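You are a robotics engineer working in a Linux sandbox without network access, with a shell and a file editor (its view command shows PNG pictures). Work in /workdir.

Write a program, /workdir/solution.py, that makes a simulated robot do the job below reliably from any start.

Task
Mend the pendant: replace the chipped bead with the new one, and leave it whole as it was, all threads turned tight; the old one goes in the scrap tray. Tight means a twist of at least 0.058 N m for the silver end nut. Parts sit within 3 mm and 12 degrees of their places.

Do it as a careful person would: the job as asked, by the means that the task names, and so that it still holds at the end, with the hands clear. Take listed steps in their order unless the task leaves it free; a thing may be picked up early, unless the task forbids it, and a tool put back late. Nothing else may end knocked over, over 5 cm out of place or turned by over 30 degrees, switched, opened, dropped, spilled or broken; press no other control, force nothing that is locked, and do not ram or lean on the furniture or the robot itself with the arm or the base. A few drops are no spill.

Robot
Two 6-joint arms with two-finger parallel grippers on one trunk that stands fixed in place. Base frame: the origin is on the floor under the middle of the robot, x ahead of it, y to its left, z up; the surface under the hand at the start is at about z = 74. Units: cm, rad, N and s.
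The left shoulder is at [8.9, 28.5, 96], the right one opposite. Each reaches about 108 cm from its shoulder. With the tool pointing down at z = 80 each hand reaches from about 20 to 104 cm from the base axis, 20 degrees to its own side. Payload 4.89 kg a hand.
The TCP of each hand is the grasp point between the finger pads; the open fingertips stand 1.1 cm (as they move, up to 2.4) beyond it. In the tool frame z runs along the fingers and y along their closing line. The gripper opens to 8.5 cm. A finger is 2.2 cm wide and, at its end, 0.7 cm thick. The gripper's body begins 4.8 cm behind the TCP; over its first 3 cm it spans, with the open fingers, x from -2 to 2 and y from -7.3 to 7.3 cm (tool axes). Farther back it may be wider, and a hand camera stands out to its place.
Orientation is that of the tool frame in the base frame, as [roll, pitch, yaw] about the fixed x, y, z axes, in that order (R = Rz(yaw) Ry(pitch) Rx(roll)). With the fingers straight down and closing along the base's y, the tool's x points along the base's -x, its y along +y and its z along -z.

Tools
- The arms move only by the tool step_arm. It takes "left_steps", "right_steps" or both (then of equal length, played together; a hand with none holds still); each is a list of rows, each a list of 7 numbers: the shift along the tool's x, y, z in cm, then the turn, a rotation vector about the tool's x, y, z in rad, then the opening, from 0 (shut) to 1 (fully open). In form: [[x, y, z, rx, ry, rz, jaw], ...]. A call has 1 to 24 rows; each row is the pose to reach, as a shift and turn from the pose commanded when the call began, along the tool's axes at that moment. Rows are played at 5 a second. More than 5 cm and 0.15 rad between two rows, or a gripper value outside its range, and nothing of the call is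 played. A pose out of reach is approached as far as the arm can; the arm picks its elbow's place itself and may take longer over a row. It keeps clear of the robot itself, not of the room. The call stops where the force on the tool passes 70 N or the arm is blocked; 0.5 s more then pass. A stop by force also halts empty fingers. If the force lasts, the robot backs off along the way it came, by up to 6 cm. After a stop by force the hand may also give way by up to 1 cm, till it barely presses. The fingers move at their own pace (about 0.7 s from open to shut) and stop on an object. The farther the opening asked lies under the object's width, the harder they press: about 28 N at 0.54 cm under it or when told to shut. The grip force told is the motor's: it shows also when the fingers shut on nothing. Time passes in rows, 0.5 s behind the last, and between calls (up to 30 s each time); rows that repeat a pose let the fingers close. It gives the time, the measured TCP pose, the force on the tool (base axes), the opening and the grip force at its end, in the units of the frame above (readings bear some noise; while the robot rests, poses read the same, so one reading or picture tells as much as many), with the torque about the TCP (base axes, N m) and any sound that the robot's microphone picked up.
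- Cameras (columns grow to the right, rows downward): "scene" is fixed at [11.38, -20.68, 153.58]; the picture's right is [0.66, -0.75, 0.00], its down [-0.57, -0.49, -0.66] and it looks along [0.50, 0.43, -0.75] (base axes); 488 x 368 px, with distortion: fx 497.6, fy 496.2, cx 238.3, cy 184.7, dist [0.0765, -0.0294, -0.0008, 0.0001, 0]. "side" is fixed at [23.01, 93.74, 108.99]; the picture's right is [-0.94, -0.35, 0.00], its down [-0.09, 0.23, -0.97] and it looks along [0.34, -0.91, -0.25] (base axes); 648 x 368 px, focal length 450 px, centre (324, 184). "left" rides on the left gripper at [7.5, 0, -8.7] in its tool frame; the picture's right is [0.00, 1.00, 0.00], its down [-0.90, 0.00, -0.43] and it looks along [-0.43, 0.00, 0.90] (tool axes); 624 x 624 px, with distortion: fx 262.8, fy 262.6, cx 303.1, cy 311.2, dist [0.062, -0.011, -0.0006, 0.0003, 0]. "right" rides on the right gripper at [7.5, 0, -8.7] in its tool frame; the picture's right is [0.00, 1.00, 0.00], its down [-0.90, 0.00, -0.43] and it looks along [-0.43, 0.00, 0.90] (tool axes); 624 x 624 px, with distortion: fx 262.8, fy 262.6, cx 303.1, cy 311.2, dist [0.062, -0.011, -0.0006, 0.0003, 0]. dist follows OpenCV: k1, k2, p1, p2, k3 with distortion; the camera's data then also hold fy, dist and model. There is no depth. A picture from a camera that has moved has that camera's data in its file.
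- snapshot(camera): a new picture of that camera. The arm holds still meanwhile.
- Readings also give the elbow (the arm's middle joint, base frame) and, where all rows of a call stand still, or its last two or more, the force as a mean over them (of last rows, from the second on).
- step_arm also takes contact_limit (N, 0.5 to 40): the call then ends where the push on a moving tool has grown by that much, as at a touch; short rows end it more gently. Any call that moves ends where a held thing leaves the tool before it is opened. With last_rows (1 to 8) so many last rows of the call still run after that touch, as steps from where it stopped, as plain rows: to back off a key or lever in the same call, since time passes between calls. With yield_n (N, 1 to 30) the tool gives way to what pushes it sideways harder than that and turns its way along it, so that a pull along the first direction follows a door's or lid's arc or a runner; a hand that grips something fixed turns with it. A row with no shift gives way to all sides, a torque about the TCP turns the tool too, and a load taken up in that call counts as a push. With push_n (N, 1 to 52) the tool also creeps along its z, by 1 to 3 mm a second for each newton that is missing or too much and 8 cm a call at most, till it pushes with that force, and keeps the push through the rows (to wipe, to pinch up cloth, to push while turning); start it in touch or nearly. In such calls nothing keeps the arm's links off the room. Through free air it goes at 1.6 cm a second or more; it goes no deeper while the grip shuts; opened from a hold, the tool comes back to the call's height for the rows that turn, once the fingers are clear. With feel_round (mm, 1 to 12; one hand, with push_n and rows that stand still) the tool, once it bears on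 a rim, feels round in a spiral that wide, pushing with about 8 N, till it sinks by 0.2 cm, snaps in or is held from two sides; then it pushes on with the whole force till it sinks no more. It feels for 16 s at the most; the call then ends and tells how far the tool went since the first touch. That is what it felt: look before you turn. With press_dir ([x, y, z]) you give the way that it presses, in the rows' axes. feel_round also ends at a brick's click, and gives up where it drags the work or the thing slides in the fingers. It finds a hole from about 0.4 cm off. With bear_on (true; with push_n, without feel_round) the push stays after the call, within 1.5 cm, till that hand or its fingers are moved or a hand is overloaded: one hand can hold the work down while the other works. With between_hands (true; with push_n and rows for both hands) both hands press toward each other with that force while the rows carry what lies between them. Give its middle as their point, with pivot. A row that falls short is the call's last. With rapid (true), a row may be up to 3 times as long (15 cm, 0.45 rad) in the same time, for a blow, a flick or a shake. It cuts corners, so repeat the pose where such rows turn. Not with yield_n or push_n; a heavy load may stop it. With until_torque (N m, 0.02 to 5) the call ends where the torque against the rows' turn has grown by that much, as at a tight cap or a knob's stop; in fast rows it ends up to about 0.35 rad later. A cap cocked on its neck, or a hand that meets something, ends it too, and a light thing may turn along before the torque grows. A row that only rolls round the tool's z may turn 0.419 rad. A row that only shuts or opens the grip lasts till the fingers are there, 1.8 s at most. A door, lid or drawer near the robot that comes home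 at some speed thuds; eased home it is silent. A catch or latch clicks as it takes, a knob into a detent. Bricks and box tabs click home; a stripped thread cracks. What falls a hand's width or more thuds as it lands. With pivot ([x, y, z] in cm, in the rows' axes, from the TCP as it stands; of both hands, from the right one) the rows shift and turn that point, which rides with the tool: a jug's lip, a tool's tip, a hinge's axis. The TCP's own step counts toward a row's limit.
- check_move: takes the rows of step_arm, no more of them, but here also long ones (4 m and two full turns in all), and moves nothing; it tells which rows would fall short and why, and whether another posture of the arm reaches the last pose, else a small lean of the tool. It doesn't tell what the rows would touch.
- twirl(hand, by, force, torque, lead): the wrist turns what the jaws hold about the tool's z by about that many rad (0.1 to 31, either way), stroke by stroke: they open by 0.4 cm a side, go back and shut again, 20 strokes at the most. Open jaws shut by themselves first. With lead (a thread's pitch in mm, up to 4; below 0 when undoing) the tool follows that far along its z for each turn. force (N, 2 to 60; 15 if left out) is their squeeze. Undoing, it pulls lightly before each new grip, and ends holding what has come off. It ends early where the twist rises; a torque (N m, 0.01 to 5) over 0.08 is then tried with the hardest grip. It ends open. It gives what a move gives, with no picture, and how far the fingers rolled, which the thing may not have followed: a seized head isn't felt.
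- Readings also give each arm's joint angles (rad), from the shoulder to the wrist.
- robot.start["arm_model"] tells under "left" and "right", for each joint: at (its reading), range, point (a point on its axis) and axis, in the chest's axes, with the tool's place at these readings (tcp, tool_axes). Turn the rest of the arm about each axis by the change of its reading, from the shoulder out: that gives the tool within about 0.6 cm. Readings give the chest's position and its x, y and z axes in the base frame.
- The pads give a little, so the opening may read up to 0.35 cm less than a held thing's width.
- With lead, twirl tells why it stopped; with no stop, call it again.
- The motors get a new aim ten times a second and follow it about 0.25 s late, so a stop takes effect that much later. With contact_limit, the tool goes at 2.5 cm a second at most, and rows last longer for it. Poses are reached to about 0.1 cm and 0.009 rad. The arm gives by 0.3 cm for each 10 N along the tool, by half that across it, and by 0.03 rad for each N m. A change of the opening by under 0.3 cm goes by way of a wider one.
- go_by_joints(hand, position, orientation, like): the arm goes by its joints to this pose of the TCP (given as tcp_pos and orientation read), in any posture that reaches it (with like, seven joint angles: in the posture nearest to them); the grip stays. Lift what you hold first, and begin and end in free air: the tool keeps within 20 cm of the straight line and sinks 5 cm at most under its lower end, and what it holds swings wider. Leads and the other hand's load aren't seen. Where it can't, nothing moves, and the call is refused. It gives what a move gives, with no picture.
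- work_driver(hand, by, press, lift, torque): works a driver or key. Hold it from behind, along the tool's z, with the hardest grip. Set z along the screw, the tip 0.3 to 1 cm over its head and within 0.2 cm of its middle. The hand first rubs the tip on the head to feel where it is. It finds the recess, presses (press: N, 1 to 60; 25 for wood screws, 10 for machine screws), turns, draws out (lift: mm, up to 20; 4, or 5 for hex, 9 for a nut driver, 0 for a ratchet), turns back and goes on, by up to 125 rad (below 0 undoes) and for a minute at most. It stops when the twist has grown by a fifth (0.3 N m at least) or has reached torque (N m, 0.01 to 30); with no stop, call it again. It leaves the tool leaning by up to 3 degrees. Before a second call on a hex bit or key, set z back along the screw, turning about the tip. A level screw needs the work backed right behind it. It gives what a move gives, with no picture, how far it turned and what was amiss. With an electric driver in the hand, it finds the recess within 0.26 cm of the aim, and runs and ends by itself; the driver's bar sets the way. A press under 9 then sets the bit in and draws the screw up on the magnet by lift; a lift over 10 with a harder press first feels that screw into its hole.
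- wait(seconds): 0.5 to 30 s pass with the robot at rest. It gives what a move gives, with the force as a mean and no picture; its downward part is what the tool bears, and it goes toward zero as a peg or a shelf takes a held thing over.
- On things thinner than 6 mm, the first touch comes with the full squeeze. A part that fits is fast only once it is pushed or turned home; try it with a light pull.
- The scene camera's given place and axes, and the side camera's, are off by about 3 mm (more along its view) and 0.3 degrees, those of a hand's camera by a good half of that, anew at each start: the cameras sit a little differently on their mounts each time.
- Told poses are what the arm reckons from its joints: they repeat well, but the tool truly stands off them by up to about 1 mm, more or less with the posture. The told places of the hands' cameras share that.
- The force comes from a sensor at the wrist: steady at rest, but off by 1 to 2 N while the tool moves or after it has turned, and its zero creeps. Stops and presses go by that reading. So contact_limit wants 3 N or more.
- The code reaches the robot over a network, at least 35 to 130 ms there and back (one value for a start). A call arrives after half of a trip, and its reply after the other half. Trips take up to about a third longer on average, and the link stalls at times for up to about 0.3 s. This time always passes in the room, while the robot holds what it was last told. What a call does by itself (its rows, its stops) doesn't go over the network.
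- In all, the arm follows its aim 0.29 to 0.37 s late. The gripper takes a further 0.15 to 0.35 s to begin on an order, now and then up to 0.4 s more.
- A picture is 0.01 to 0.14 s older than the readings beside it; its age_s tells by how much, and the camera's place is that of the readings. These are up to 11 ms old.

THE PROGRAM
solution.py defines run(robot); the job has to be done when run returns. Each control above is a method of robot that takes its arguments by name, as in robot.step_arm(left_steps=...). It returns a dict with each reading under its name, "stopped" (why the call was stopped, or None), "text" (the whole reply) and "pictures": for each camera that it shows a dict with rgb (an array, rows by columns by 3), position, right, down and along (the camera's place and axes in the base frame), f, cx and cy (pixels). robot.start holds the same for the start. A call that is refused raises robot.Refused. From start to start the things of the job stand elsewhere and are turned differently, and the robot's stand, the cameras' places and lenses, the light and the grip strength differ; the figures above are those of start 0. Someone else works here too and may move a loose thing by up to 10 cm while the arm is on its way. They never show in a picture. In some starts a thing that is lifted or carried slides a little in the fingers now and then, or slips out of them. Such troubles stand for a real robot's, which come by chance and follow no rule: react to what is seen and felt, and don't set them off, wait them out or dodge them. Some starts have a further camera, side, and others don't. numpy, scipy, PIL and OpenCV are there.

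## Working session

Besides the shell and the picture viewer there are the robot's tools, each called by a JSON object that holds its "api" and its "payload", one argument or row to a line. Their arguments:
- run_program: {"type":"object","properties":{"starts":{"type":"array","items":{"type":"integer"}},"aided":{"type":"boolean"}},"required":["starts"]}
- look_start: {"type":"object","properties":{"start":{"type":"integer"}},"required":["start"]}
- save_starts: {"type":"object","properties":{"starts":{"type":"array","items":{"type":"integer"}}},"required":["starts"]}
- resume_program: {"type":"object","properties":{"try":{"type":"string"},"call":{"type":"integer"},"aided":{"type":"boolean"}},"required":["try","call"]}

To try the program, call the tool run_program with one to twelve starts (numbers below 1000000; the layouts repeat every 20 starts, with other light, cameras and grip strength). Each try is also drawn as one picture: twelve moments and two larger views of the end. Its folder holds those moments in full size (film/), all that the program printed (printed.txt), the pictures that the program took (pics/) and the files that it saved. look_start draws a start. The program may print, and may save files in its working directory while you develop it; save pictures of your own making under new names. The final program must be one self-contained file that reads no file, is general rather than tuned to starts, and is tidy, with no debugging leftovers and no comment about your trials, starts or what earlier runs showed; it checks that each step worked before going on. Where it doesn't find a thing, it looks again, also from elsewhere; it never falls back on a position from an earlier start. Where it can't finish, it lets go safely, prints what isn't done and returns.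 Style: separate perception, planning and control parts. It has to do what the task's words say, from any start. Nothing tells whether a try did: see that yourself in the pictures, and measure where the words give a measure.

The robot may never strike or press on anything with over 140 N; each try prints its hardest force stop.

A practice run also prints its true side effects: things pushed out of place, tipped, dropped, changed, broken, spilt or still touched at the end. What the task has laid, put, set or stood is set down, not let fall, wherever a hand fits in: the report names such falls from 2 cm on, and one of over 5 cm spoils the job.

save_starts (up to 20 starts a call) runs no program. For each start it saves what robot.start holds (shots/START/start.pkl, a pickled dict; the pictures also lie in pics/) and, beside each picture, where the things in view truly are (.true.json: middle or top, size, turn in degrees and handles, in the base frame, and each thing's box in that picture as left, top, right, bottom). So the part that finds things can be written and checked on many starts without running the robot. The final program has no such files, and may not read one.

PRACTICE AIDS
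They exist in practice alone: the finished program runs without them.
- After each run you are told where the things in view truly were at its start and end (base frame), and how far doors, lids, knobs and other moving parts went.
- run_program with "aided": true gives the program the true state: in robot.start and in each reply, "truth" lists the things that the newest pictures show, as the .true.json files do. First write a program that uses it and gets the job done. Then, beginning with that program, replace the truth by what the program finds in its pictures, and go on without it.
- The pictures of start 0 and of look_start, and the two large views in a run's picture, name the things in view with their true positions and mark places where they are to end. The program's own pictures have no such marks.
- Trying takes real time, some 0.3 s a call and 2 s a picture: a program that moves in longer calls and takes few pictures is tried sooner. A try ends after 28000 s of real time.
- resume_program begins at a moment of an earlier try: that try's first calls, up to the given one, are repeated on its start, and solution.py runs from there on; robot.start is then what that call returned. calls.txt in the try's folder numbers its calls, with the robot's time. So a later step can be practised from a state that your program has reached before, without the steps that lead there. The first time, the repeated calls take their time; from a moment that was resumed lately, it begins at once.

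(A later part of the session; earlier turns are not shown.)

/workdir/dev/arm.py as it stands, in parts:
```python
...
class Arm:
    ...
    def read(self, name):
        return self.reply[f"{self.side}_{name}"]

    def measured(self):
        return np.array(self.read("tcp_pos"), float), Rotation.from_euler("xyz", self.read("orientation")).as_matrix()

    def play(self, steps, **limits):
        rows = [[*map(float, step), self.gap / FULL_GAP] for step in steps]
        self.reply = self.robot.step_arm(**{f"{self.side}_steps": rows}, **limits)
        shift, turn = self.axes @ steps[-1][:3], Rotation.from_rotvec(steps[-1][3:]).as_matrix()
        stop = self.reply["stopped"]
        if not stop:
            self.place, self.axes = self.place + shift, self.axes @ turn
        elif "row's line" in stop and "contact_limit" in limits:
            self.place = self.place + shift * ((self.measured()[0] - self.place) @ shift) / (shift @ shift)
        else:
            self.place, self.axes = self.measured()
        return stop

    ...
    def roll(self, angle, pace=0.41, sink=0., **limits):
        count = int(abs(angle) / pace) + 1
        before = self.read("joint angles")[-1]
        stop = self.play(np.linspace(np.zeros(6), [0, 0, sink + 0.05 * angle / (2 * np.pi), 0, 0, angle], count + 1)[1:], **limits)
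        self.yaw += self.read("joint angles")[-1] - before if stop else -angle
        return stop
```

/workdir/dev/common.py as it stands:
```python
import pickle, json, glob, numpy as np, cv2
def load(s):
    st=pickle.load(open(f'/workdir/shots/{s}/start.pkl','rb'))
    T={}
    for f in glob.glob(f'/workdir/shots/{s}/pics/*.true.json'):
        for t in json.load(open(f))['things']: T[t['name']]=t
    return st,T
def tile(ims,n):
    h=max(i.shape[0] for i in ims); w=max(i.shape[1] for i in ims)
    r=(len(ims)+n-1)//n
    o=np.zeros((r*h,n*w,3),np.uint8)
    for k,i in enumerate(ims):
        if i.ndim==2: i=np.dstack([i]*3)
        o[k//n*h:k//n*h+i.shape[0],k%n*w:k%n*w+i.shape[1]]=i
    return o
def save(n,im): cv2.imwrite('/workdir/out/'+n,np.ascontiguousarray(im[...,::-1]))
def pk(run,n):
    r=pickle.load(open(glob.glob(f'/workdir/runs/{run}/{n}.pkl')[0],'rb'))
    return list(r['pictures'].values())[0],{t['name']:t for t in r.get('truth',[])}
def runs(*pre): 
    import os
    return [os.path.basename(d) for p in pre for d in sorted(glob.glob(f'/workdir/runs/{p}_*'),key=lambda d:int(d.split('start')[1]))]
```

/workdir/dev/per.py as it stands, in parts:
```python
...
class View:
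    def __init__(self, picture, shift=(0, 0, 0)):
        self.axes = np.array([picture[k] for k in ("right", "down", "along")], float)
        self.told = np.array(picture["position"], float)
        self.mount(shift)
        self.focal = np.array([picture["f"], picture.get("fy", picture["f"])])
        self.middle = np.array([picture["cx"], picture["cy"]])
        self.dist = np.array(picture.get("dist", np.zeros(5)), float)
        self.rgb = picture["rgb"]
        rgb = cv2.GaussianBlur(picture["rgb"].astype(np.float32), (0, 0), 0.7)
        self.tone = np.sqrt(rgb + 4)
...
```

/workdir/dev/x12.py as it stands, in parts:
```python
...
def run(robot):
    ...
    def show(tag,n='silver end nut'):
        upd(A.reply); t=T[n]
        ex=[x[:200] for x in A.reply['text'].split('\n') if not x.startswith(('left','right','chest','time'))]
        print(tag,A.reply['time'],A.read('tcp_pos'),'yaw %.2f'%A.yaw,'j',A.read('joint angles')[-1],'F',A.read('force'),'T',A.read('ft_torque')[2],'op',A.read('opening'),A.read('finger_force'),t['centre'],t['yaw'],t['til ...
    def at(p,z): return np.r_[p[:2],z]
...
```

{"api": "run_program", "payload": {
  "starts": [20,21],
  "aided": true
}}

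```text
start 20: the program ran to its end; ended at 415 s after 197 calls; force stops 0; side effects: none; picture: runs/013_start20/film.png
truly, at the start (base frame, cm): red bead middle [51.0, 16.0, 78.5], turned -90.0 degrees; orange bead middle [51.0, 16.0, 79.8], turned -90.0 degrees; green bead middle [51.0, 16.0, 81.1], turned -90.0 degrees; new bead middle [53.3, 46.3, 74.6], turned -14.0 degrees; purple bead middle [51.0, 16.0, 83.7], turned -90.0 degrees; silver end nut middle [51.0, 16.0, 85.2], turned -90.0 degrees; chipped bead middle [51.0, 16.0, 82.4], turned -90.0 degrees; barp scrap top [47.2, 7.1, 74.4], turned -38.0 degrees; scrap tray middle [47.2, 7.1, 75.1], turned -38.0 degrees; bead board middle [50.0, 33.0, 75.0], turned -90.0 degrees; leaflet middle [82.4, 20.9, 87.3], turned -94.0 degrees; purple amethyst stone middle [45.0, 67.0, 74.7], turned -90.0 degrees; red carnelian stone middle [53.0, 67.0, 74.8], turned -90.0 degrees
truly, at the end (base frame, cm): red bead middle [51.0, 16.0, 78.5], turned -91.0 degrees; orange bead middle [51.0, 16.0, 79.8], turned -91.0 degrees; green bead middle [51.0, 16.0, 81.1], turned -91.0 degrees; new bead middle [51.0, 16.0, 82.4], turned -18.0 degrees; purple bead middle [51.0, 16.0, 83.7], turned -90.0 degrees; silver end nut middle [51.0, 16.0, 85.2], turned -102.0 degrees; chipped bead middle [47.2, 7.0, 75.0], turned -87.0 degrees; barp scrap top [47.2, 7.1, 74.4], turned -38.0 degrees; scrap tray middle [47.2, 7.1, 75.1], turned -38.0 degrees; bead board middle [50.0, 33.0, 75.0], turned -90.0 degrees; leaflet middle [82.4, 20.9, 87.3], turned -94.0 degrees
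.0 [51.0, 16.05, 87.15] yaw 2.54 j 2.791 F [0.4, 0.5, 0.5] T 0.0 op 1.48 45.0 [51.0, 16.0, 85.5] 26.0 0 ["stopped in row 10 (left hand): the force on the tool changed by as much as was asked; the commanded pose now lies on the row's line, as far along as the tool got"]
on 251.6 [51.02, 16.05, 87.1] yaw -3.06 j -2.798 F [0.3, -0.6, 0.1] T -0.06 op 1.48 44.8 [51.0, 16.0, 85.5] 66.0 0 
on 262.5 [50.96, 16.06, 87.15] yaw -3.06 j -2.798 F [0.6, -0.6, 0.6] T -0.03 op 1.48 45.1 [51.0, 16.0, 85.4] 106.0 0 
on 273.4 [50.97, 16.07, 87.1] yaw -3.06 j -2.796 F [0.8, -1.6, 0.1] T -0.02 op 1.44 44.6 [51.0, 16.0, 85.4] 146.0 0 
on 284.4 [51.01, 16.08, 87.06] yaw -3.05 j -2.798 F [1.2, -1.7, 0.0] T -0.04 op 1.44 44.8 [51.0, 16.0, 85.3] -175.0 0 
on 295.5 [51.0, 16.09, 86.97] yaw -3.06 j -2.798 F [0.7, -1.3, 0.1] T -0.04 op 1.44 44.5 [51.0, 16.0, 85.3] -136.0 0 
on 306.7 [51.04, 16.05, 86.95] yaw -3.06 j -2.798 F [-0.3, -0.4, 0.1] T -0.04 op 1.48 44.4 [51.0, 16.0, 85.3] -97.0 0 
on 317.8 [51.0, 16.08, 86.97] yaw -2.05 j -1.787 F [0.9, -2.0, -0.2] T -0.12 op 1.44 45.1 [51.0, 16.0, 85.2] -6.0 0 ['stopped in row 14 (left hand): the torque grew by the amount asked; the commanded pose is now the measured one']
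  open 319.1 [50.98, 16.08, 86.94] yaw -2.05 j -1.765 F [0.6, -1.5, 0.2] T -0.04 op 2.44 0.0 [51.0, 16.0, 85.2] -8.0 0 
twirl 336.7 [50.97, 16.05, 86.88] yaw -0.30 j -0.021 F [0.2, -1.3, -0.2] T -0.02 op 2.24 0.0 [51.0, 16.0, 85.2] -18.0 0 ['fingers rolled: 0.227', 'strokes: 2', 'stopped: the twist at the wrist rose to the torque asked for']
  open 338.8 [50.97, 16.05, 86.88] yaw -0.30 j -0.021 F [0.3, -1.3, 0.0] T -0.02 op 2.44 0.0 [51.0, 16.0, 85.2] -18.0 0 
twirl 353.5 [51.02, 15.97, 86.9] yaw -0.15 j 0.11 F [0.1, -1.2, 0.0] T -0.02 op 2.28 0.1 [51.0, 16.0, 85.2] -28.0 0 ['fingers rolled: 0.017', 'strokes: 2', 'stopped: the twist at the wrist rose to the torque asked for']
twirl 373.8 [50.99, 15.99, 86.87] yaw -0.18 j 0.087 F [0.5, -0.9, 0.1] T -0.01 op 2.24 0.1 [51.0, 16.0, 85.2] -39.0 0 ['fingers rolled: 0.017', 'strokes: 2', 'stopped: the twist at the wrist rose to the torque asked for']
twirl 391.0 [50.97, 16.01, 86.86] yaw -0.41 j -0.154 F [-0.1, -1.0, 0.3] T -0.01 op 2.24 0.0 [51.0, 16.0, 85.2] -58.0 0 ['fingers rolled: 0.227', 'strokes: 2', 'stopped: the twist at the wrist rose to the torque asked for']
twirl 414.7 [50.91, 15.99, 86.85] yaw -0.91 j -0.644 F [0.5, -1.2, -0.1] T -0.02 op 2.28 0.1 [51.0, 16.0, 85.2] -102.0 0 ['fingers rolled: 3.002', 'strokes: 3']

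start 21: the program ran to its end; ended at 214 s after 127 calls; force stops 0; side effects: none; picture: runs/013_start21/film.png
truly, at the start (base frame, cm): red bead middle [51.0, 11.0, 78.5], turned -90.0 degrees; orange bead middle [51.0, 11.0, 79.8], turned -90.0 degrees; green bead middle [51.0, 11.0, 81.1], turned -90.0 degrees; new bead middle [53.4, 5.3, 74.6], turned 126.0 degrees; purple bead middle [51.0, 11.0, 83.7], turned -90.0 degrees; silver end nut middle [51.0, 11.0, 85.2], turned -90.0 degrees; chipped bead middle [51.0, 11.0, 82.4], turned -90.0 degrees; barp scrap top [50.0, -8.0, 74.4], turned -90.0 degrees; leaflet middle [74.6, 22.3, 87.3], turned -108.0 degrees; scrap tray middle [50.0, -8.0, 75.1], turned -90.0 degrees; bead board middle [50.0, 28.0, 75.0], turned -90.0 degrees; red carnelian stone middle [53.0, 62.0, 74.8], turned -90.0 degrees; purple amethyst stone middle [45.0, 62.0, 74.7], turned -90.0 degrees
truly, at the end (base frame, cm): red bead middle [51.0, 11.0, 78.5], turned -88.0 degrees; orange bead middle [51.0, 11.0, 79.8], turned -87.0 degrees; green bead middle [51.0, 11.0, 81.1], turned -87.0 degrees; new bead middle [51.0, 11.0, 82.4], turned 36.0 degrees; purple bead middle [36.0, 16.8, 74.6], turned -83.0 degrees; silver end nut middle [40.0, 15.0, 74.8], turned -120.0 degrees; chipped bead middle [50.0, -8.0, 75.0], turned -87.0 degrees; barp scrap top [50.0, -8.0, 74.4], turned -90.0 degrees; pendant bar middle [51.0, 11.0, 80.5], turned -88.0 degrees; bead board middle [50.0, 28.0, 75.0], turned -90.0 degrees; scrap tray middle [50.0, -8.0, 75.1], turned -90.0 degrees; leaflet middle [74.6, 22.3, 87.3], turned -108.0 degrees
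cal 24.6 [51.02, 10.93, 88.96] yaw 0.00 j 0.358 F [0.1, -0.2, 0.2] T 0.0 op 2.85 0.1 [51.0, 11.0, 85.2] -90.0 0 
twirl 34.5 [51.04, 10.94, 86.88] yaw 1.20 j 1.559 F [-0.9, -1.6, -1.9] T -0.04 op 2.33 0.1 [51.0, 11.0, 85.2] -22.0 0 ['fingers rolled: -1.204', 'strokes: 2']
un 56.1 [51.02, 11.01, 87.03] yaw 2.44 j 2.793 F [-2.0, -2.1, -2.8] T -0.1 op 1.48 21.8 [51.0, 11.0, 85.3] -101.0 0 
un 88.6 [51.02, 11.05, 87.17] yaw 2.44 j 2.793 F [-1.4, -2.4, -3.2] T -0.11 op 1.45 21.8 [51.0, 11.0, 85.5] 137.0 0 
un 122.0 [50.96, 11.0, 87.27] yaw 2.45 j 2.8 F [-1.3, -2.4, -3.3] T -0.09 op 1.48 21.6 [51.0, 11.0, 85.5] 20.0 0 
off 126.3 [50.93, 11.02, 89.01] yaw 0.00 j 0.361 F [-0.6, 0.3, -0.7] T -0.01 op 1.48 22.2 [50.9, 11.0, 87.3] -120.0 0 
put 132.4 [39.98, 14.97, 76.58] yaw 0.00 j 0.353 F [-0.1, -0.2, 0.0] T 0.01 op 1.48 21.4 [40.0, 15.0, 74.8] -120.0 0 ["stopped in row 7 (left hand): the force on the tool changed by as much as was asked; the commanded pose now lies on the row's line, as far along as the tool got"]
took 142.9 [50.97, 11.0, 88.96] yaw 0.00 j 0.351 F [0.1, -0.5, -0.8] T -0.02 op 1.8 21.7 [51.0, 11.0, 87.1] -87.0 0 
put 149.7 [39.93, 22.01, 76.47] yaw 0.00 j 0.18 F [-0.1, 0.0, 1.1] T 0.01 op 1.8 22.1 [40.0, 22.0, 74.7] -86.0 0 ["stopped in row 8 (left hand): the force on the tool changed by as much as was asked; the commanded pose now lies on the row's line, as far along as the tool got"]
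took 160.8 [50.98, 11.04, 89.03] yaw 0.00 j 0.351 F [-0.5, -0.4, -0.6] T -0.01 op 1.8 22.1 [51.0, 11.0, 87.2] -87.0 0 
put 168.9 [49.97, -7.98, 76.89] yaw 0.00 j 0.642 F [0.2, -0.4, 0.3] T 0.01 op 1.8 21.8 [50.0, -8.0, 75.0] -87.0 0 ["stopped in row 8 (left hand): the force on the tool changed by as much as was asked; the commanded pose now lies on the row's line, as far along as the tool got"]
over 188.9 [50.97, 11.04, 88.92] yaw 0.00 j 0.351 F [0.0, -0.6, -0.6] T -0.01 op 1.73 21.7 [51.0, 11.0, 86.7] 36.0 1 
in 192.2 [50.96, 11.04, 86.82] yaw 0.00 j 0.351 F [0.0, -0.4, 0.0] T 0.01 op 1.73 22.0 [51.0, 11.0, 84.6] 36.0 1 
in 194.4 [50.97, 11.04, 84.68] yaw 0.00 j 0.351 F [0.2, 0.2, 0.5] T 0.0 op 1.73 21.4 [51.0, 11.0, 82.4] 36.0 0 ["stopped in row 7 (left hand): the force on the tool changed by as much as was asked; the commanded pose now lies on the row's line, as far along as the tool got"]
over 213.6 [50.97, 10.96, 88.9] yaw 0.00 j 0.358 F [-0.4, 0.4, -0.6] T -0.02 op 0.0 15.6 [36.0, 16.8, 74.6] -83.0 0
```

```bash
cd /workdir/dev; cat > t9.py <<'E'
from common import *
a=[pk('013_start21',n)[0]['rgb'][40:400] for n in ('q0','q1','s0')]
b=[]
for r in ('013_start20','013_start21'):
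  for n in ('lift','r5','rpur','rchi','onnew','putsil','hnew','f0sil','f1sil','hsil','end','putchi'):
    try: b.append(cv2.resize(pk(r,n)[0]['rgb'][250:390,250:354],None,fx=3,fy=3,interpolation=cv2.INTER_CUBIC))
    except Exception: pass
save('a.png',np.vstack([tile(a,3),tile(b[:18],6)]))
E
python3 t9.py
```

```text
(no output)
```

View /workdir/out/a.png

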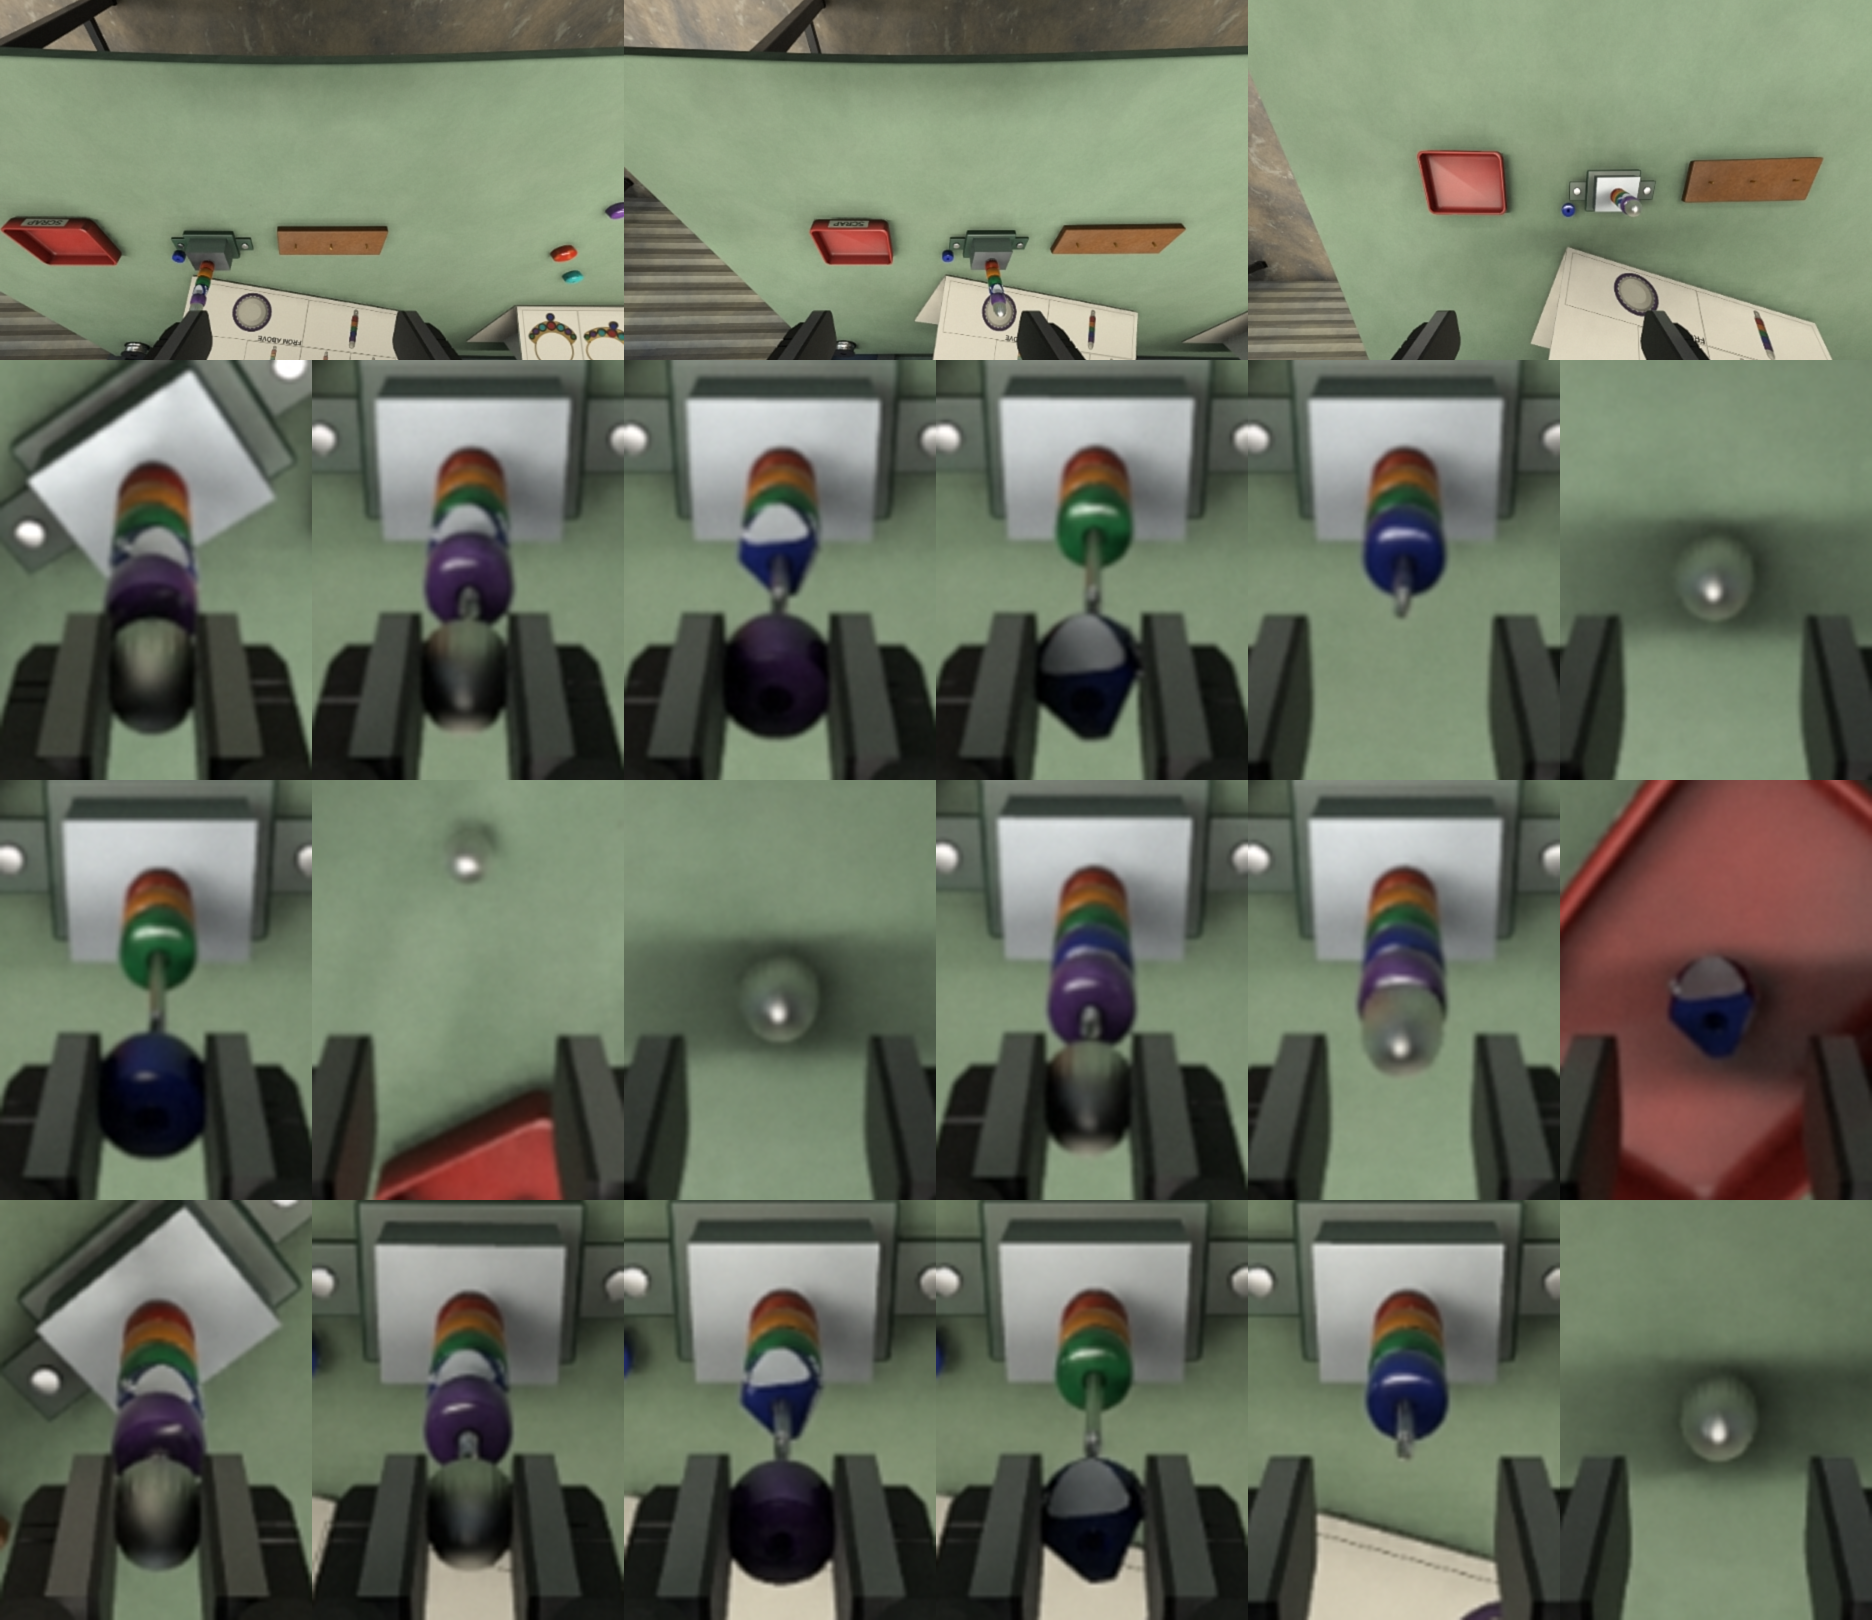

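```bash
cd /workdir/dev; cat > main.py <<'E'
"""Mend the bar pendant: swap its chipped bead for the new one and tighten the end nut.

The left hand does the work and looks with its own camera. Units: cm, rad, N, base frame.
"""

from dataclasses import dataclass
from itertools import product
from typing import NamedTuple

import cv2
import numpy as np
from scipy import ndimage
from scipy.spatial.transform import Rotation

# ======================================================================================
# Geometry of the work and of the hand
# ======================================================================================

UP = np.array([0.0, 0.0, 1.0])
TABLE = 74.0
SEATS = {"red": 4.54, "orange": 5.84, "green": 7.14, "blue": 8.44, "purple": 9.74, "silver": 11.24}
PENDANT_HEIGHT = 12.1
STAND_RADIUS, STAND_HEIGHT = 2.9, 3.7
TRAY_HALF, TRAY_FLOOR, TRAY_RIM = np.array([5.0, 3.75]), 0.4, 2.2
BOARD_HEIGHT = 1.0
SUPPORTS = np.array([0.0, TRAY_FLOOR, BOARD_HEIGHT, 1.6, STAND_HEIGHT])
LEAFLET_SLOPE = 2.0
WORK_RADIUS = 45.0
PITCH, THREAD_ANGLE = 0.05, 38.0
TIGHT_TORQUE = 0.09

FULL_GAP, WORK_GAP, STROKE_GAP = 8.5, 3.0, 2.4
TIP, PAD = 2.4, 1.1
GRIP_HEIGHT = TIP + 0.12
WRIST_SWING, YAW_LIMIT = 2.8, 1.95
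TRAVEL, HIGH = TABLE + 15.5, TABLE + 30.0
TIP_LEAN = 0.6


def bead_profile(radius=0.89, half_height=0.65, corner=0.29):
    """(radius, height) points of a bead's convex section."""
    turn = np.linspace(0, np.pi / 2, 7)
    top = np.c_[radius - corner + corner * np.cos(turn), half_height - corner + corner * np.sin(turn)]
    return np.r_[top, top * [1, -1]]


def nut_profile(radius=0.74, half_height=0.83, shoulder=0.07):
    """(radius, height) points of the domed end nut's section."""
    turn = np.linspace(0, np.pi / 2, 12)
    dome = np.c_[radius * np.cos(turn), shoulder + (half_height - shoulder) * np.sin(turn)]
    return np.r_[dome, [[radius, 0.05 - half_height], [radius - 0.05, -half_height]]]


BEAD, NUT = bead_profile(), nut_profile()


class Pose(NamedTuple):
    """The middle of a part and the direction of its bore (toward the dome, for the nut)."""
    centre: np.ndarray
    axis: np.ndarray = UP


class Grip(NamedTuple):
    """How the hand stands on a part; offset is the part's place across the pads."""
    yaw: float = 0.0
    lean: float = 0.0
    offset: float = 0.0


@dataclass(eq=False)
class Part:
    name: str
    colour: str
    profile: np.ndarray
    on_rod: bool = True
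    pose: Pose = None

    @property
    def seat(self):
        """Height of the TCP when it holds the part in its place on the rod."""
        return TABLE + SEATS[self.colour] - self.rest(UP) + GRIP_HEIGHT

    def rest(self, axis):
        """Height of the middle above what the part stands or lies on."""
        return self.profile[:, int(abs(axis[2]) > 0.5)].max()


def at(point, height):
    return np.array([point[0], point[1], height])


def unit(vectors):
    return vectors / np.maximum(np.linalg.norm(vectors, axis=-1, keepdims=True), 1e-9)


def apart(points, point):
    """Horizontal distance."""
    return np.linalg.norm((points - point)[..., :2], axis=-1)


def wrap(angle):
    return (angle + np.pi) % (2 * np.pi) - np.pi


def level(heading):
    return np.array([np.cos(heading), np.sin(heading), 0.0])


def lattice(reach, step):
    """A level square of points round the origin, indexed by x, then y."""
    ticks = np.arange(-reach, reach + step / 2, step)
    x, y = np.meshgrid(ticks, ticks, indexing="ij")
    return np.stack([x, y, np.zeros_like(x)], -1)


def tool_axes(yaw, lean=0.0):
    """Fingers down with the camera toward the robot, leaned to the camera's side, then yawed."""
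    return Rotation.from_euler("yz", [np.pi - lean, yaw]).as_matrix()


# ======================================================================================
# Perception
# ======================================================================================

CELL = 0.25
MAT_TINT = np.array([-0.17, -0.21])
HUES = {  # hue and its tolerance in degrees, least saturation
    "red": (-5, 20, 0.22),
    "orange": (-48, 22, 0.25),
    "green": (-145, 28, 0.38),
    "blue": (105, 26, 0.25),
    "purple": (55, 21, 0.2),
}


class View:
    """One picture with its camera; mount is the camera's offset from its told place."""

    def __init__(self, picture, mount):
        self.axes = np.array([picture[key] for key in ("right", "down", "along")], float)
        self.eye = np.array(picture["position"], float) + mount @ self.axes[:2]
        self.focal = np.array([picture["f"], picture.get("fy", picture["f"])])
        self.middle = np.array([picture["cx"], picture["cy"]])
        self.distortion = picture.get("dist", np.zeros(5))
        rgb = cv2.GaussianBlur(picture["rgb"].astype(np.float32), (0, 0), 0.7)
        self.tone = np.sqrt(rgb + 4)
        self.masks = self.colour_masks(rgb)

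    @staticmethod
    def colour_masks(rgb):
        """Sorts the pixels by colour, with the green mat as the reference for the colour cast."""
        logs = np.log(rgb + 8)
        tint = logs[..., ::2] - logs[..., 1:2]
        greenish = (tint.sum(-1) < -0.15) & (tint[..., 0] < 0.03) & (rgb[..., 1] > 60)
        tint = tint - np.median(tint[greenish], axis=0) + MAT_TINT
        light = logs[..., 1] - np.median(logs[greenish, 1])
        hue, saturation = np.arctan2(tint[..., 1], tint[..., 0]), np.linalg.norm(tint, axis=-1)
        masks = {name: (abs(wrap(hue - np.radians(middle))) < np.radians(spread)) & (saturation > least)
                 for name, (middle, spread, least) in HUES.items()}
        masks["mat"] = (np.linalg.norm(tint - MAT_TINT, axis=-1) < 0.08) & (light > -0.7)
        masks["silver"] = (saturation < 0.19) & (light > -0.7)
        return {name: cv2.blur(mask.astype(np.float32), (3, 3)) for name, mask in masks.items()}

    def project(self, points):
        local = (points - self.eye) @ self.axes.T
        x, y = np.moveaxis(np.clip(local[..., :2] / np.maximum(local[..., 2:], 1e-3), -1.5, 1.5), -1, 0)
        k1, k2, p1, p2, k3 = self.distortion
        r2 = x * x + y * y
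        radial = 1 + r2 * (k1 + r2 * (k2 + r2 * k3))
        bent = np.stack([x * radial + 2 * p1 * x * y + p2 * (r2 + 2 * x * x),
                         y * radial + 2 * p2 * x * y + p1 * (r2 + 2 * y * y)], -1)
        return bent * self.focal + self.middle

    def sample(self, image, points):
        pixels = self.project(points).astype(np.float32).reshape(-1, 2)
        values = cv2.remap(image, np.resize(pixels, (len(pixels) // 256 + 1, 256, 2)), None, cv2.INTER_LINEAR)
        channels = image.shape[2:]
        return values.reshape(-1, *channels)[:len(pixels)].reshape(points.shape[:-1] + channels)

    def shows(self, colour, points):
        """How surely, from 0 to 1, the picture has that colour at these points of the room."""
        return self.sample(self.masks[colour], points)

    def contrast(self, points, across):
        """Strength, from 0 to 1, of the edge between the two sides of each point."""
        step = self.sample(self.tone, points + across) - self.sample(self.tone, points - across)
        step = np.linalg.norm(step, axis=-1)
        return step / (step + 1.5)

    def outline(self, profile, pose):
        """Points on the silhouette of a turned part, and a step of one pixel outward at each."""
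        centre = pose.centre[..., None, :]
        distance = np.linalg.norm(centre - self.eye, axis=-1, keepdims=True)
        ray = (centre - self.eye) / distance
        side = unit(np.cross(self.axes[1], ray))
        turn = np.linspace(0, 2 * np.pi, 40, endpoint=False)[:, None]
        outward = np.cos(turn) * side + np.sin(turn) * np.cross(ray, side)
        normal = outward - profile[:, 0].max() / distance * ray
        along = normal @ pose.axis[:, None]
        radial = normal - along * pose.axis
        reach = np.linalg.norm(radial, axis=-1, keepdims=True) * profile[:, 0] + along * profile[:, 1]
        corner = profile[reach.argmax(-1)]
        points = centre + corner[..., :1] * unit(radial) + corner[..., 1:] * pose.axis
        return points, outward * distance / self.focal[0]


def bead_shows(view, feet, colour, rise=0.0):
    """How surely a bead of that colour is in its seat, for a pendant standing on each of feet."""
    centres = feet + (SEATS[colour] + rise) * UP
    front = unit((view.eye - centres) * [1, 1, 0])
    flanks = (centres + 0.8 * front + side * np.cross(UP, front) for side in (-0.4, 0.4))
    return np.mean([view.shows(colour, flank) for flank in flanks], axis=0)


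def find_pendant(views):
    """The point of the table under the stack of coloured beads, or None."""
    feet = lattice(45, CELL).reshape(-1, 3) + [55, 10, TABLE]
    votes = [np.mean([bead_shows(view, feet, colour) for colour in ("red", "orange", "green", "purple")], 0)
             for view in views]
    score = np.sort(votes, axis=0)[-2:].mean(0)
    if score.max() < 0.6:
        return None
    return feet[(score > 0.9 * score.max()) & (apart(feet, feet[score.argmax()]) < 1.5)].mean(0)


def fit_pendant(view, foot):
    """Where one close picture puts the foot of the whole pendant."""
    seats = np.outer([SEATS[colour] for colour in ("red", "orange", "green", "purple")], UP)
    for reach, step, width in ((1.2, 0.05, 1.5), (0.06, 0.01, 1.0)):
        beads, bead_steps = view.outline(BEAD, Pose(foot + seats))
        nut, nut_steps = view.outline(NUT, Pose(foot + SEATS["silver"] * UP))
        seen = unit(bead_steps)[..., 2] < 0.03
        shifts = lattice(reach, step).reshape(-1, 1, 3)
        score = view.contrast(np.r_[beads[seen], nut] + shifts, width * np.r_[bead_steps[seen], nut_steps])
        foot = foot + shifts[score.mean(-1).argmax(), 0]
    return foot


def calibrate(views, foot):
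    """From pictures at several yaws: the pendant's foot, the camera's offset and the misfit."""
    terms, errors = [], []
    for view in views:
        seen = fit_pendant(view, foot)
        ray = unit(seen + SEATS["blue"] * UP - view.eye)
        across = np.eye(3) - np.outer(ray, ray)
        terms.append(np.c_[across[:, :2], -across @ view.axes[:2].T])
        errors.append(across @ (seen - foot))
    terms, errors = np.vstack(terms), np.concatenate(errors)
    solution = np.linalg.lstsq(terms, errors, rcond=None)[0]
    return foot + at(solution, 0), solution[2:], np.linalg.norm(terms @ solution - errors)


def pendant_stands(view, foot):
    """Whether the beads that stay on the rod are in their seats."""
    return np.mean([bead_shows(view, foot, colour) for colour in ("red", "orange", "green")]) > 0.6


def outline_match(view, part, pose, shifts, width=1.0):
    """How well the picture agrees with the part at pose, moved by each of shifts."""
    points, steps = view.outline(part.profile, pose)
    points = points + np.reshape(shifts, (-1, 1, 3))
    inner, outer = points - 3 * steps, points + 3 * steps
    if part.colour in HUES:
        agrees = np.maximum(view.shows(part.colour, inner) - view.shows(part.colour, outer), 0.2)
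    else:
        agrees = 1 - view.shows("blue", inner) - view.shows("purple", inner)
    return (view.contrast(points, width * steps) * agrees).mean(-1)


def slide_to_fit(views, part, pose, shifts, width=1.0):
    """The best score among the shifted poses, and that pose."""
    score = np.mean([outline_match(view, part, pose, shifts, width) for view in views], axis=0)
    return score.max(), Pose(pose.centre + np.reshape(shifts, (-1, 3))[score.argmax()], pose.axis)


def fit_part(views, part, guess):
    """The standing or lying pose near guess that fits the pictures best, with its score first."""
    def ranked(poses, shifts, width):
        return sorted((slide_to_fit(views, part, pose, shifts, width) for pose in poses), key=lambda fit: -fit[0])

    headings = np.arange(0, 2 * np.pi if part.profile is NUT else np.pi, np.pi / 6)
    axes = [UP] + [level(heading) for heading in headings]
    supports = TABLE + SUPPORTS[abs(TABLE + SUPPORTS + 0.75 - guess[2]) < 1.3]
    poses = [Pose(at(guess, support + part.rest(axis)), axis) for support, axis in product(supports, axes)]
    rough = ranked(poses, lattice(1.0, 0.1), 1.5)[:6]
    turns = [Rotation.from_rotvec(angle * UP) for angle in np.linspace(-0.26, 0.26, 5)]
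    poses = [Pose(pose.centre, turn.apply(pose.axis)) for (_, pose), turn in product(rough, turns)]
    return ranked(poses, lattice(0.1, 0.025), 1.0)[0]


def offset_in_hand(view, part, tcp, axes):
    """How far across the pads the held part seems to be from their middle."""
    held = tcp + (GRIP_HEIGHT - part.rest(UP)) * axes[:, 2]
    shifts = lattice(0.8, 0.02) * [1, 0.15, 0] @ axes.T
    _, pose = slide_to_fit([view], part, Pose(held), shifts)
    return (pose.centre - held) @ axes[:, 0]


def behind_pendant(view, foot, points):
    """Which points the pendant hides, or may hide, in this picture."""
    cover = np.zeros(view.tone.shape[:2], np.float32)
    ends = foot + np.outer([SEATS["red"], SEATS["silver"]], UP)
    width = 2.5 * view.focal[0] / ((ends[1] - view.eye) @ view.axes[2])
    cv2.line(cover, *map(tuple, view.project(ends).round().astype(int).tolist()), 1.0, int(np.clip(width, 1, 99)))
    return view.sample(cover, points) > 0


def spot_part(views, earlier, part, foot):
    """Places where the overview pictures suggest the part, the likeliest first.

    A bead is told by its colour; the nut by being grey where the earlier pictures differ.
    """
    cells = foot + lattice(WORK_RADIUS, CELL)
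    heights = np.array([0.8, 1.8, STAND_HEIGHT + 0.8])
    layers = []
    for height in heights:
        points, votes = cells + height * UP, []
        for view, before in zip(views, earlier):
            sign = view.shows(part.colour, points) * ~behind_pendant(view, foot, points)
            if part.colour not in HUES:
                change = view.sample(view.tone, points) - before.sample(before.tone, points)
                sign = sign * (np.linalg.norm(change, axis=-1) > 1.0)
            votes.append(np.sqrt(ndimage.gaussian_filter(sign, 0.45 / CELL)))
        reach = STAND_RADIUS + 0.5 if height > STAND_HEIGHT else WORK_RADIUS
        layers.append(np.mean(votes, axis=0) * (apart(cells, foot) < reach))
    score, layer = np.max(layers, axis=0), np.argmax(layers, axis=0)
    peaks = (score == ndimage.maximum_filter(score, 9)) & (score > 0.2)
    return (cells[peaks] + np.outer(heights[layer[peaks]], UP))[np.argsort(-score[peaks])]


class Tray(NamedTuple):
    centre: np.ndarray
    axes: np.ndarray

    def inset(self, points):
        """How far inside the tray's outer edge the points are."""
        return (TRAY_HALF - abs((points - self.centre) @ self.axes)).min(-1)


def find_tray(view, foot):
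    """The red scrap tray, if the picture shows all four of its sides."""
    cells = foot + lattice(WORK_RADIUS, CELL) + TRAY_RIM * UP
    red = (view.shows("red", cells) > 0.5) & ~behind_pendant(view, foot, cells)
    labels, count = ndimage.label(ndimage.binary_opening(red, np.ones((2, 2))))
    if not count:
        return None
    largest = labels == 1 + np.bincount(labels.ravel())[1:].argmax()
    centre, size, angle = cv2.minAreaRect(cells[largest, :2].astype(np.float32))
    if abs(np.sort(size)[::-1] - 2 * TRAY_HALF).max() > 1.3:
        return None
    heading = np.radians(angle) + (np.pi / 2 if size[1] > size[0] else 0)
    return Tray(at(centre, TABLE + TRAY_FLOOR), np.c_[level(heading), level(heading + np.pi / 2)])


class Bench:
    """A map of the table round the pendant: where the mat is bare and how high the rest stands."""

    def __init__(self, views, foot):
        self.foot = foot
        self.cells = foot + lattice(WORK_RADIUS + 10, CELL)
        mat = np.max([view.shows("mat", self.cells) for view in views], axis=0)
        self.bare = ndimage.binary_opening(mat > 0.5, np.ones((3, 3)))
        self.tray = None
        for view in views:
            self.notice_tray(view)
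        warm = np.mean([view.shows(colour, self.cells + UP) for view in views for colour in ("red", "orange")], 0)
        other = ~self.bare & (warm < 0.2) & (apart(self.cells, foot) > 4.5) & (self.cells[..., 0] > foot[0])
        self.tall = ndimage.grey_opening(other, size=14)

    def notice_tray(self, view):
        self.tray = find_tray(view, self.foot) or self.tray

    def is_tall(self, point):
        row, column = np.round((point - self.cells[0, 0])[:2] / CELL).astype(int)
        return self.tall[row, column]

    def heights(self, loose, without=None):
        """Height over the table of each cell, with the loose parts' places and without one place."""
        heights = np.where(self.bare, 0.0, BOARD_HEIGHT)
        if without is not None:
            heights[apart(self.cells, without) < 1.4] = 0.0
        if self.tray:
            inset = self.tray.inset(self.cells)
            heights = np.select([inset > 0.4, inset > 0], [TRAY_FLOOR, TRAY_RIM], heights)
        for centre in loose:
            heights[apart(self.cells, centre) < 1.0] = centre[2] + 0.9 - TABLE
        heights += self.tall * np.minimum(LEAFLET_SLOPE * CELL * self.tall.cumsum(0), HIGH - TABLE - 5)
        heights[apart(self.cells, self.foot) < STAND_RADIUS] = STAND_HEIGHT
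        return heights


# ======================================================================================
# Planning
# ======================================================================================

HAND_BOXES = np.array([  # low and high corner in tool axes: fingers, knuckles, linkage, wrist, camera
    [[-PAD, -2.3, -1.5], [PAD, 2.3, TIP]],
    [[-1.5, -4.2, -3.0], [1.5, 4.2, -0.8]],
    [[-2.0, -6.5, -8.0], [2.0, 6.5, -2.5]],
    [[-4.2, -5.0, -30.0], [4.2, 5.0, -7.5]],
    [[3.0, -2.8, -14.0], [11.5, 2.8, -7.5]],
])
ENOUGH_ROOM = 1.2


class Planner:
    """Chooses hand poses that keep clear of what the map holds."""

    def __init__(self, bench, loose, without=None):
        self.bench = bench
        self.heights = bench.heights(loose, without)
        tops = bench.cells + self.heights[..., None] * UP
        low, tall = (self.heights > 0) & ~bench.tall, bench.tall[::3, ::3]
        pendant = [bench.foot + 0.9 * level(turn) + height * UP
                   for turn in np.arange(0, 6.2, 0.52) for height in np.linspace(STAND_HEIGHT, PENDANT_HEIGHT, 15)]
        self.obstacles = np.r_[tops[low], tops[::3, ::3][tall], pendant]

    def near(self, point, floor, reach=25.0):
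        """The obstacles round a point that stand higher than floor."""
        obstacles = self.obstacles[self.obstacles[:, 2] > floor + 0.2]
        return obstacles[apart(obstacles, point) < reach]

    @staticmethod
    def room(obstacles, tcp, yaw, lean=0.0):
        """Distance from the hand to the obstacles, up to ENOUGH_ROOM; negative where they overlap."""
        local = ((obstacles - tcp) @ tool_axes(yaw, lean))[:, None]
        return np.maximum(HAND_BOXES[:, 0] - local, local - HAND_BOXES[:, 1]).max(-1).min(initial=ENOUGH_ROOM)

    def lowest_pass(self, start, goal, yaws, lowest):
        """The lowest height from lowest on at which the hand can go from start to goal as it turns."""
        obstacles = self.near((start + goal) / 2, lowest - TIP - 1.5, 15 + apart(start, goal) / 2)
        way = list(zip(np.linspace(start, goal, 16), np.linspace(*yaws, 16)))
        for height in np.arange(lowest, HIGH, 1.5):
            if all(self.room(obstacles, at(point, height), yaw) > 0.9 for point, yaw in way):
                return height
        return HIGH

    def best_grip(self, part, pose, grips):
        """The grip with the most room, the plainest of those that have enough."""
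        obstacles = self.near(pose.centre, pose.centre[2] - part.rest(pose.axis), 15)

        def merit(grip):
            room = self.room(obstacles, grip_place(part, pose, grip), grip.yaw, grip.lean)
            return room - 0.15 * abs(grip.yaw) - 2.0 * abs(grip.lean) - 0.8 * abs(grip.offset) + min(room, 0.3)

        return max(grips, key=merit)

    def pick_grip(self, part, pose):
        """Any yaw suits a standing part; a lying one is taken across its bore or by its ends."""
        if pose.axis[2] > 0.5:
            yaws = np.linspace(-1.8, 1.8, 19)
        else:
            yaws = wrap(np.arctan2(pose.axis[1], pose.axis[0]) + np.arange(2) * np.pi)
            yaws = yaws[abs(yaws) < YAW_LIMIT]
        return self.best_grip(part, pose, [Grip(*grip) for grip in product(yaws, (0, -0.2, 0.2), (0, -0.5, 0.5))])

    def can_tip(self, centre, yaw):
        """Whether the hand can swing sideways over a part on the mat, from one lean to the other."""
        obstacles = self.near(centre, TABLE)
        return abs(np.sin(yaw)) > 0.85 and centre[2] < TABLE + 1.0 and all(
            self.room(obstacles, centre - 1.8 * tool_axes(yaw, lean)[:, 2], yaw, lean) > 0.6
            for lean in np.linspace(-TIP_LEAN, TIP_LEAN, 5))

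    def free_spot(self):
        """A place on the bare mat, in front of the pendant, with room to work round it."""
        cells = self.bench.cells[::4, ::4].reshape(-1, 3)
        space = ndimage.distance_transform_edt(self.heights == 0)[::4, ::4].ravel() * CELL
        cost = apart(cells, self.bench.foot + [-9.5, 2, 0]) + 6 * np.maximum(5 - space, 0)
        choices = cells[np.argsort(cost)[:80]]
        return next((spot for spot in choices if self.can_tip(spot + 0.8 * UP, np.pi / 2)), choices[0])


def grip_place(part, pose, grip):
    """Where the TCP holds a resting part, with the fingertips just clear of what is under it."""
    sine, cosine = np.sin(grip.lean), np.cos(grip.lean)
    overlap = (part.rest(pose.axis) - (GRIP_HEIGHT - TIP) - PAD * abs(sine) + grip.offset * sine) / cosine
    return pose.centre - tool_axes(grip.yaw, grip.lean) @ [grip.offset, 0, TIP - overlap]


def tipping_grip(pose):
    """The grip on a lying part that has the wrist over the end that is to go up."""
    yaw = wrap(np.arctan2(pose.axis[1], pose.axis[0]) + np.pi)
    if abs(yaw) < YAW_LIMIT:
        return Grip(yaw, TIP_LEAN, 0.55)
    return Grip(wrap(yaw + np.pi), -TIP_LEAN, -0.55)


# ======================================================================================
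# Control
# ======================================================================================

TOUCH = 4.0
LEAST_MATCH = 0.17


class Slipped(Exception):
    """The part is no longer in the fingers."""


class Stuck(Exception):
    """The job cannot go on."""


class Arm:
    """Moves one hand along straight lines and keeps track of its commanded pose."""

    def __init__(self, robot, side):
        self.robot, self.side, self.reply = robot, side, robot.start
        self.place, self.axes = self.measured()
        self.gap = min(self.read("opening"), FULL_GAP)
        self.holding = False

    def read(self, name):
        return self.reply[f"{self.side}_{name}"]

    def measured(self):
        turn = Rotation.from_euler("xyz", self.read("orientation"))
        return np.array(self.read("tcp_pos"), float), turn.as_matrix()

    @property
    def wrist(self):
        return self.read("joint angles")[-1]

    @property
    def yaw(self):
        return self.wrist + wrap(np.arctan2(-self.axes[0, 1], self.axes[1, 1]) - self.wrist)

    @property
    def lean(self):
        return np.arcsin(-self.axes[2, 0])

    def step_to(self, place, axes):
        return np.r_[(place - self.place) @ self.axes, Rotation.from_matrix(self.axes.T @ axes).as_rotvec()]

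    def advance(self, step):
        self.place = self.place + self.axes @ step[:3]
        self.axes = self.axes @ Rotation.from_rotvec(step[3:]).as_matrix()

    def play(self, steps, **limits):
        """Plays rows of steps in tool axes; returns why they were stopped, if they were."""
        rows = [[*map(float, step), self.gap / FULL_GAP] for step in steps]
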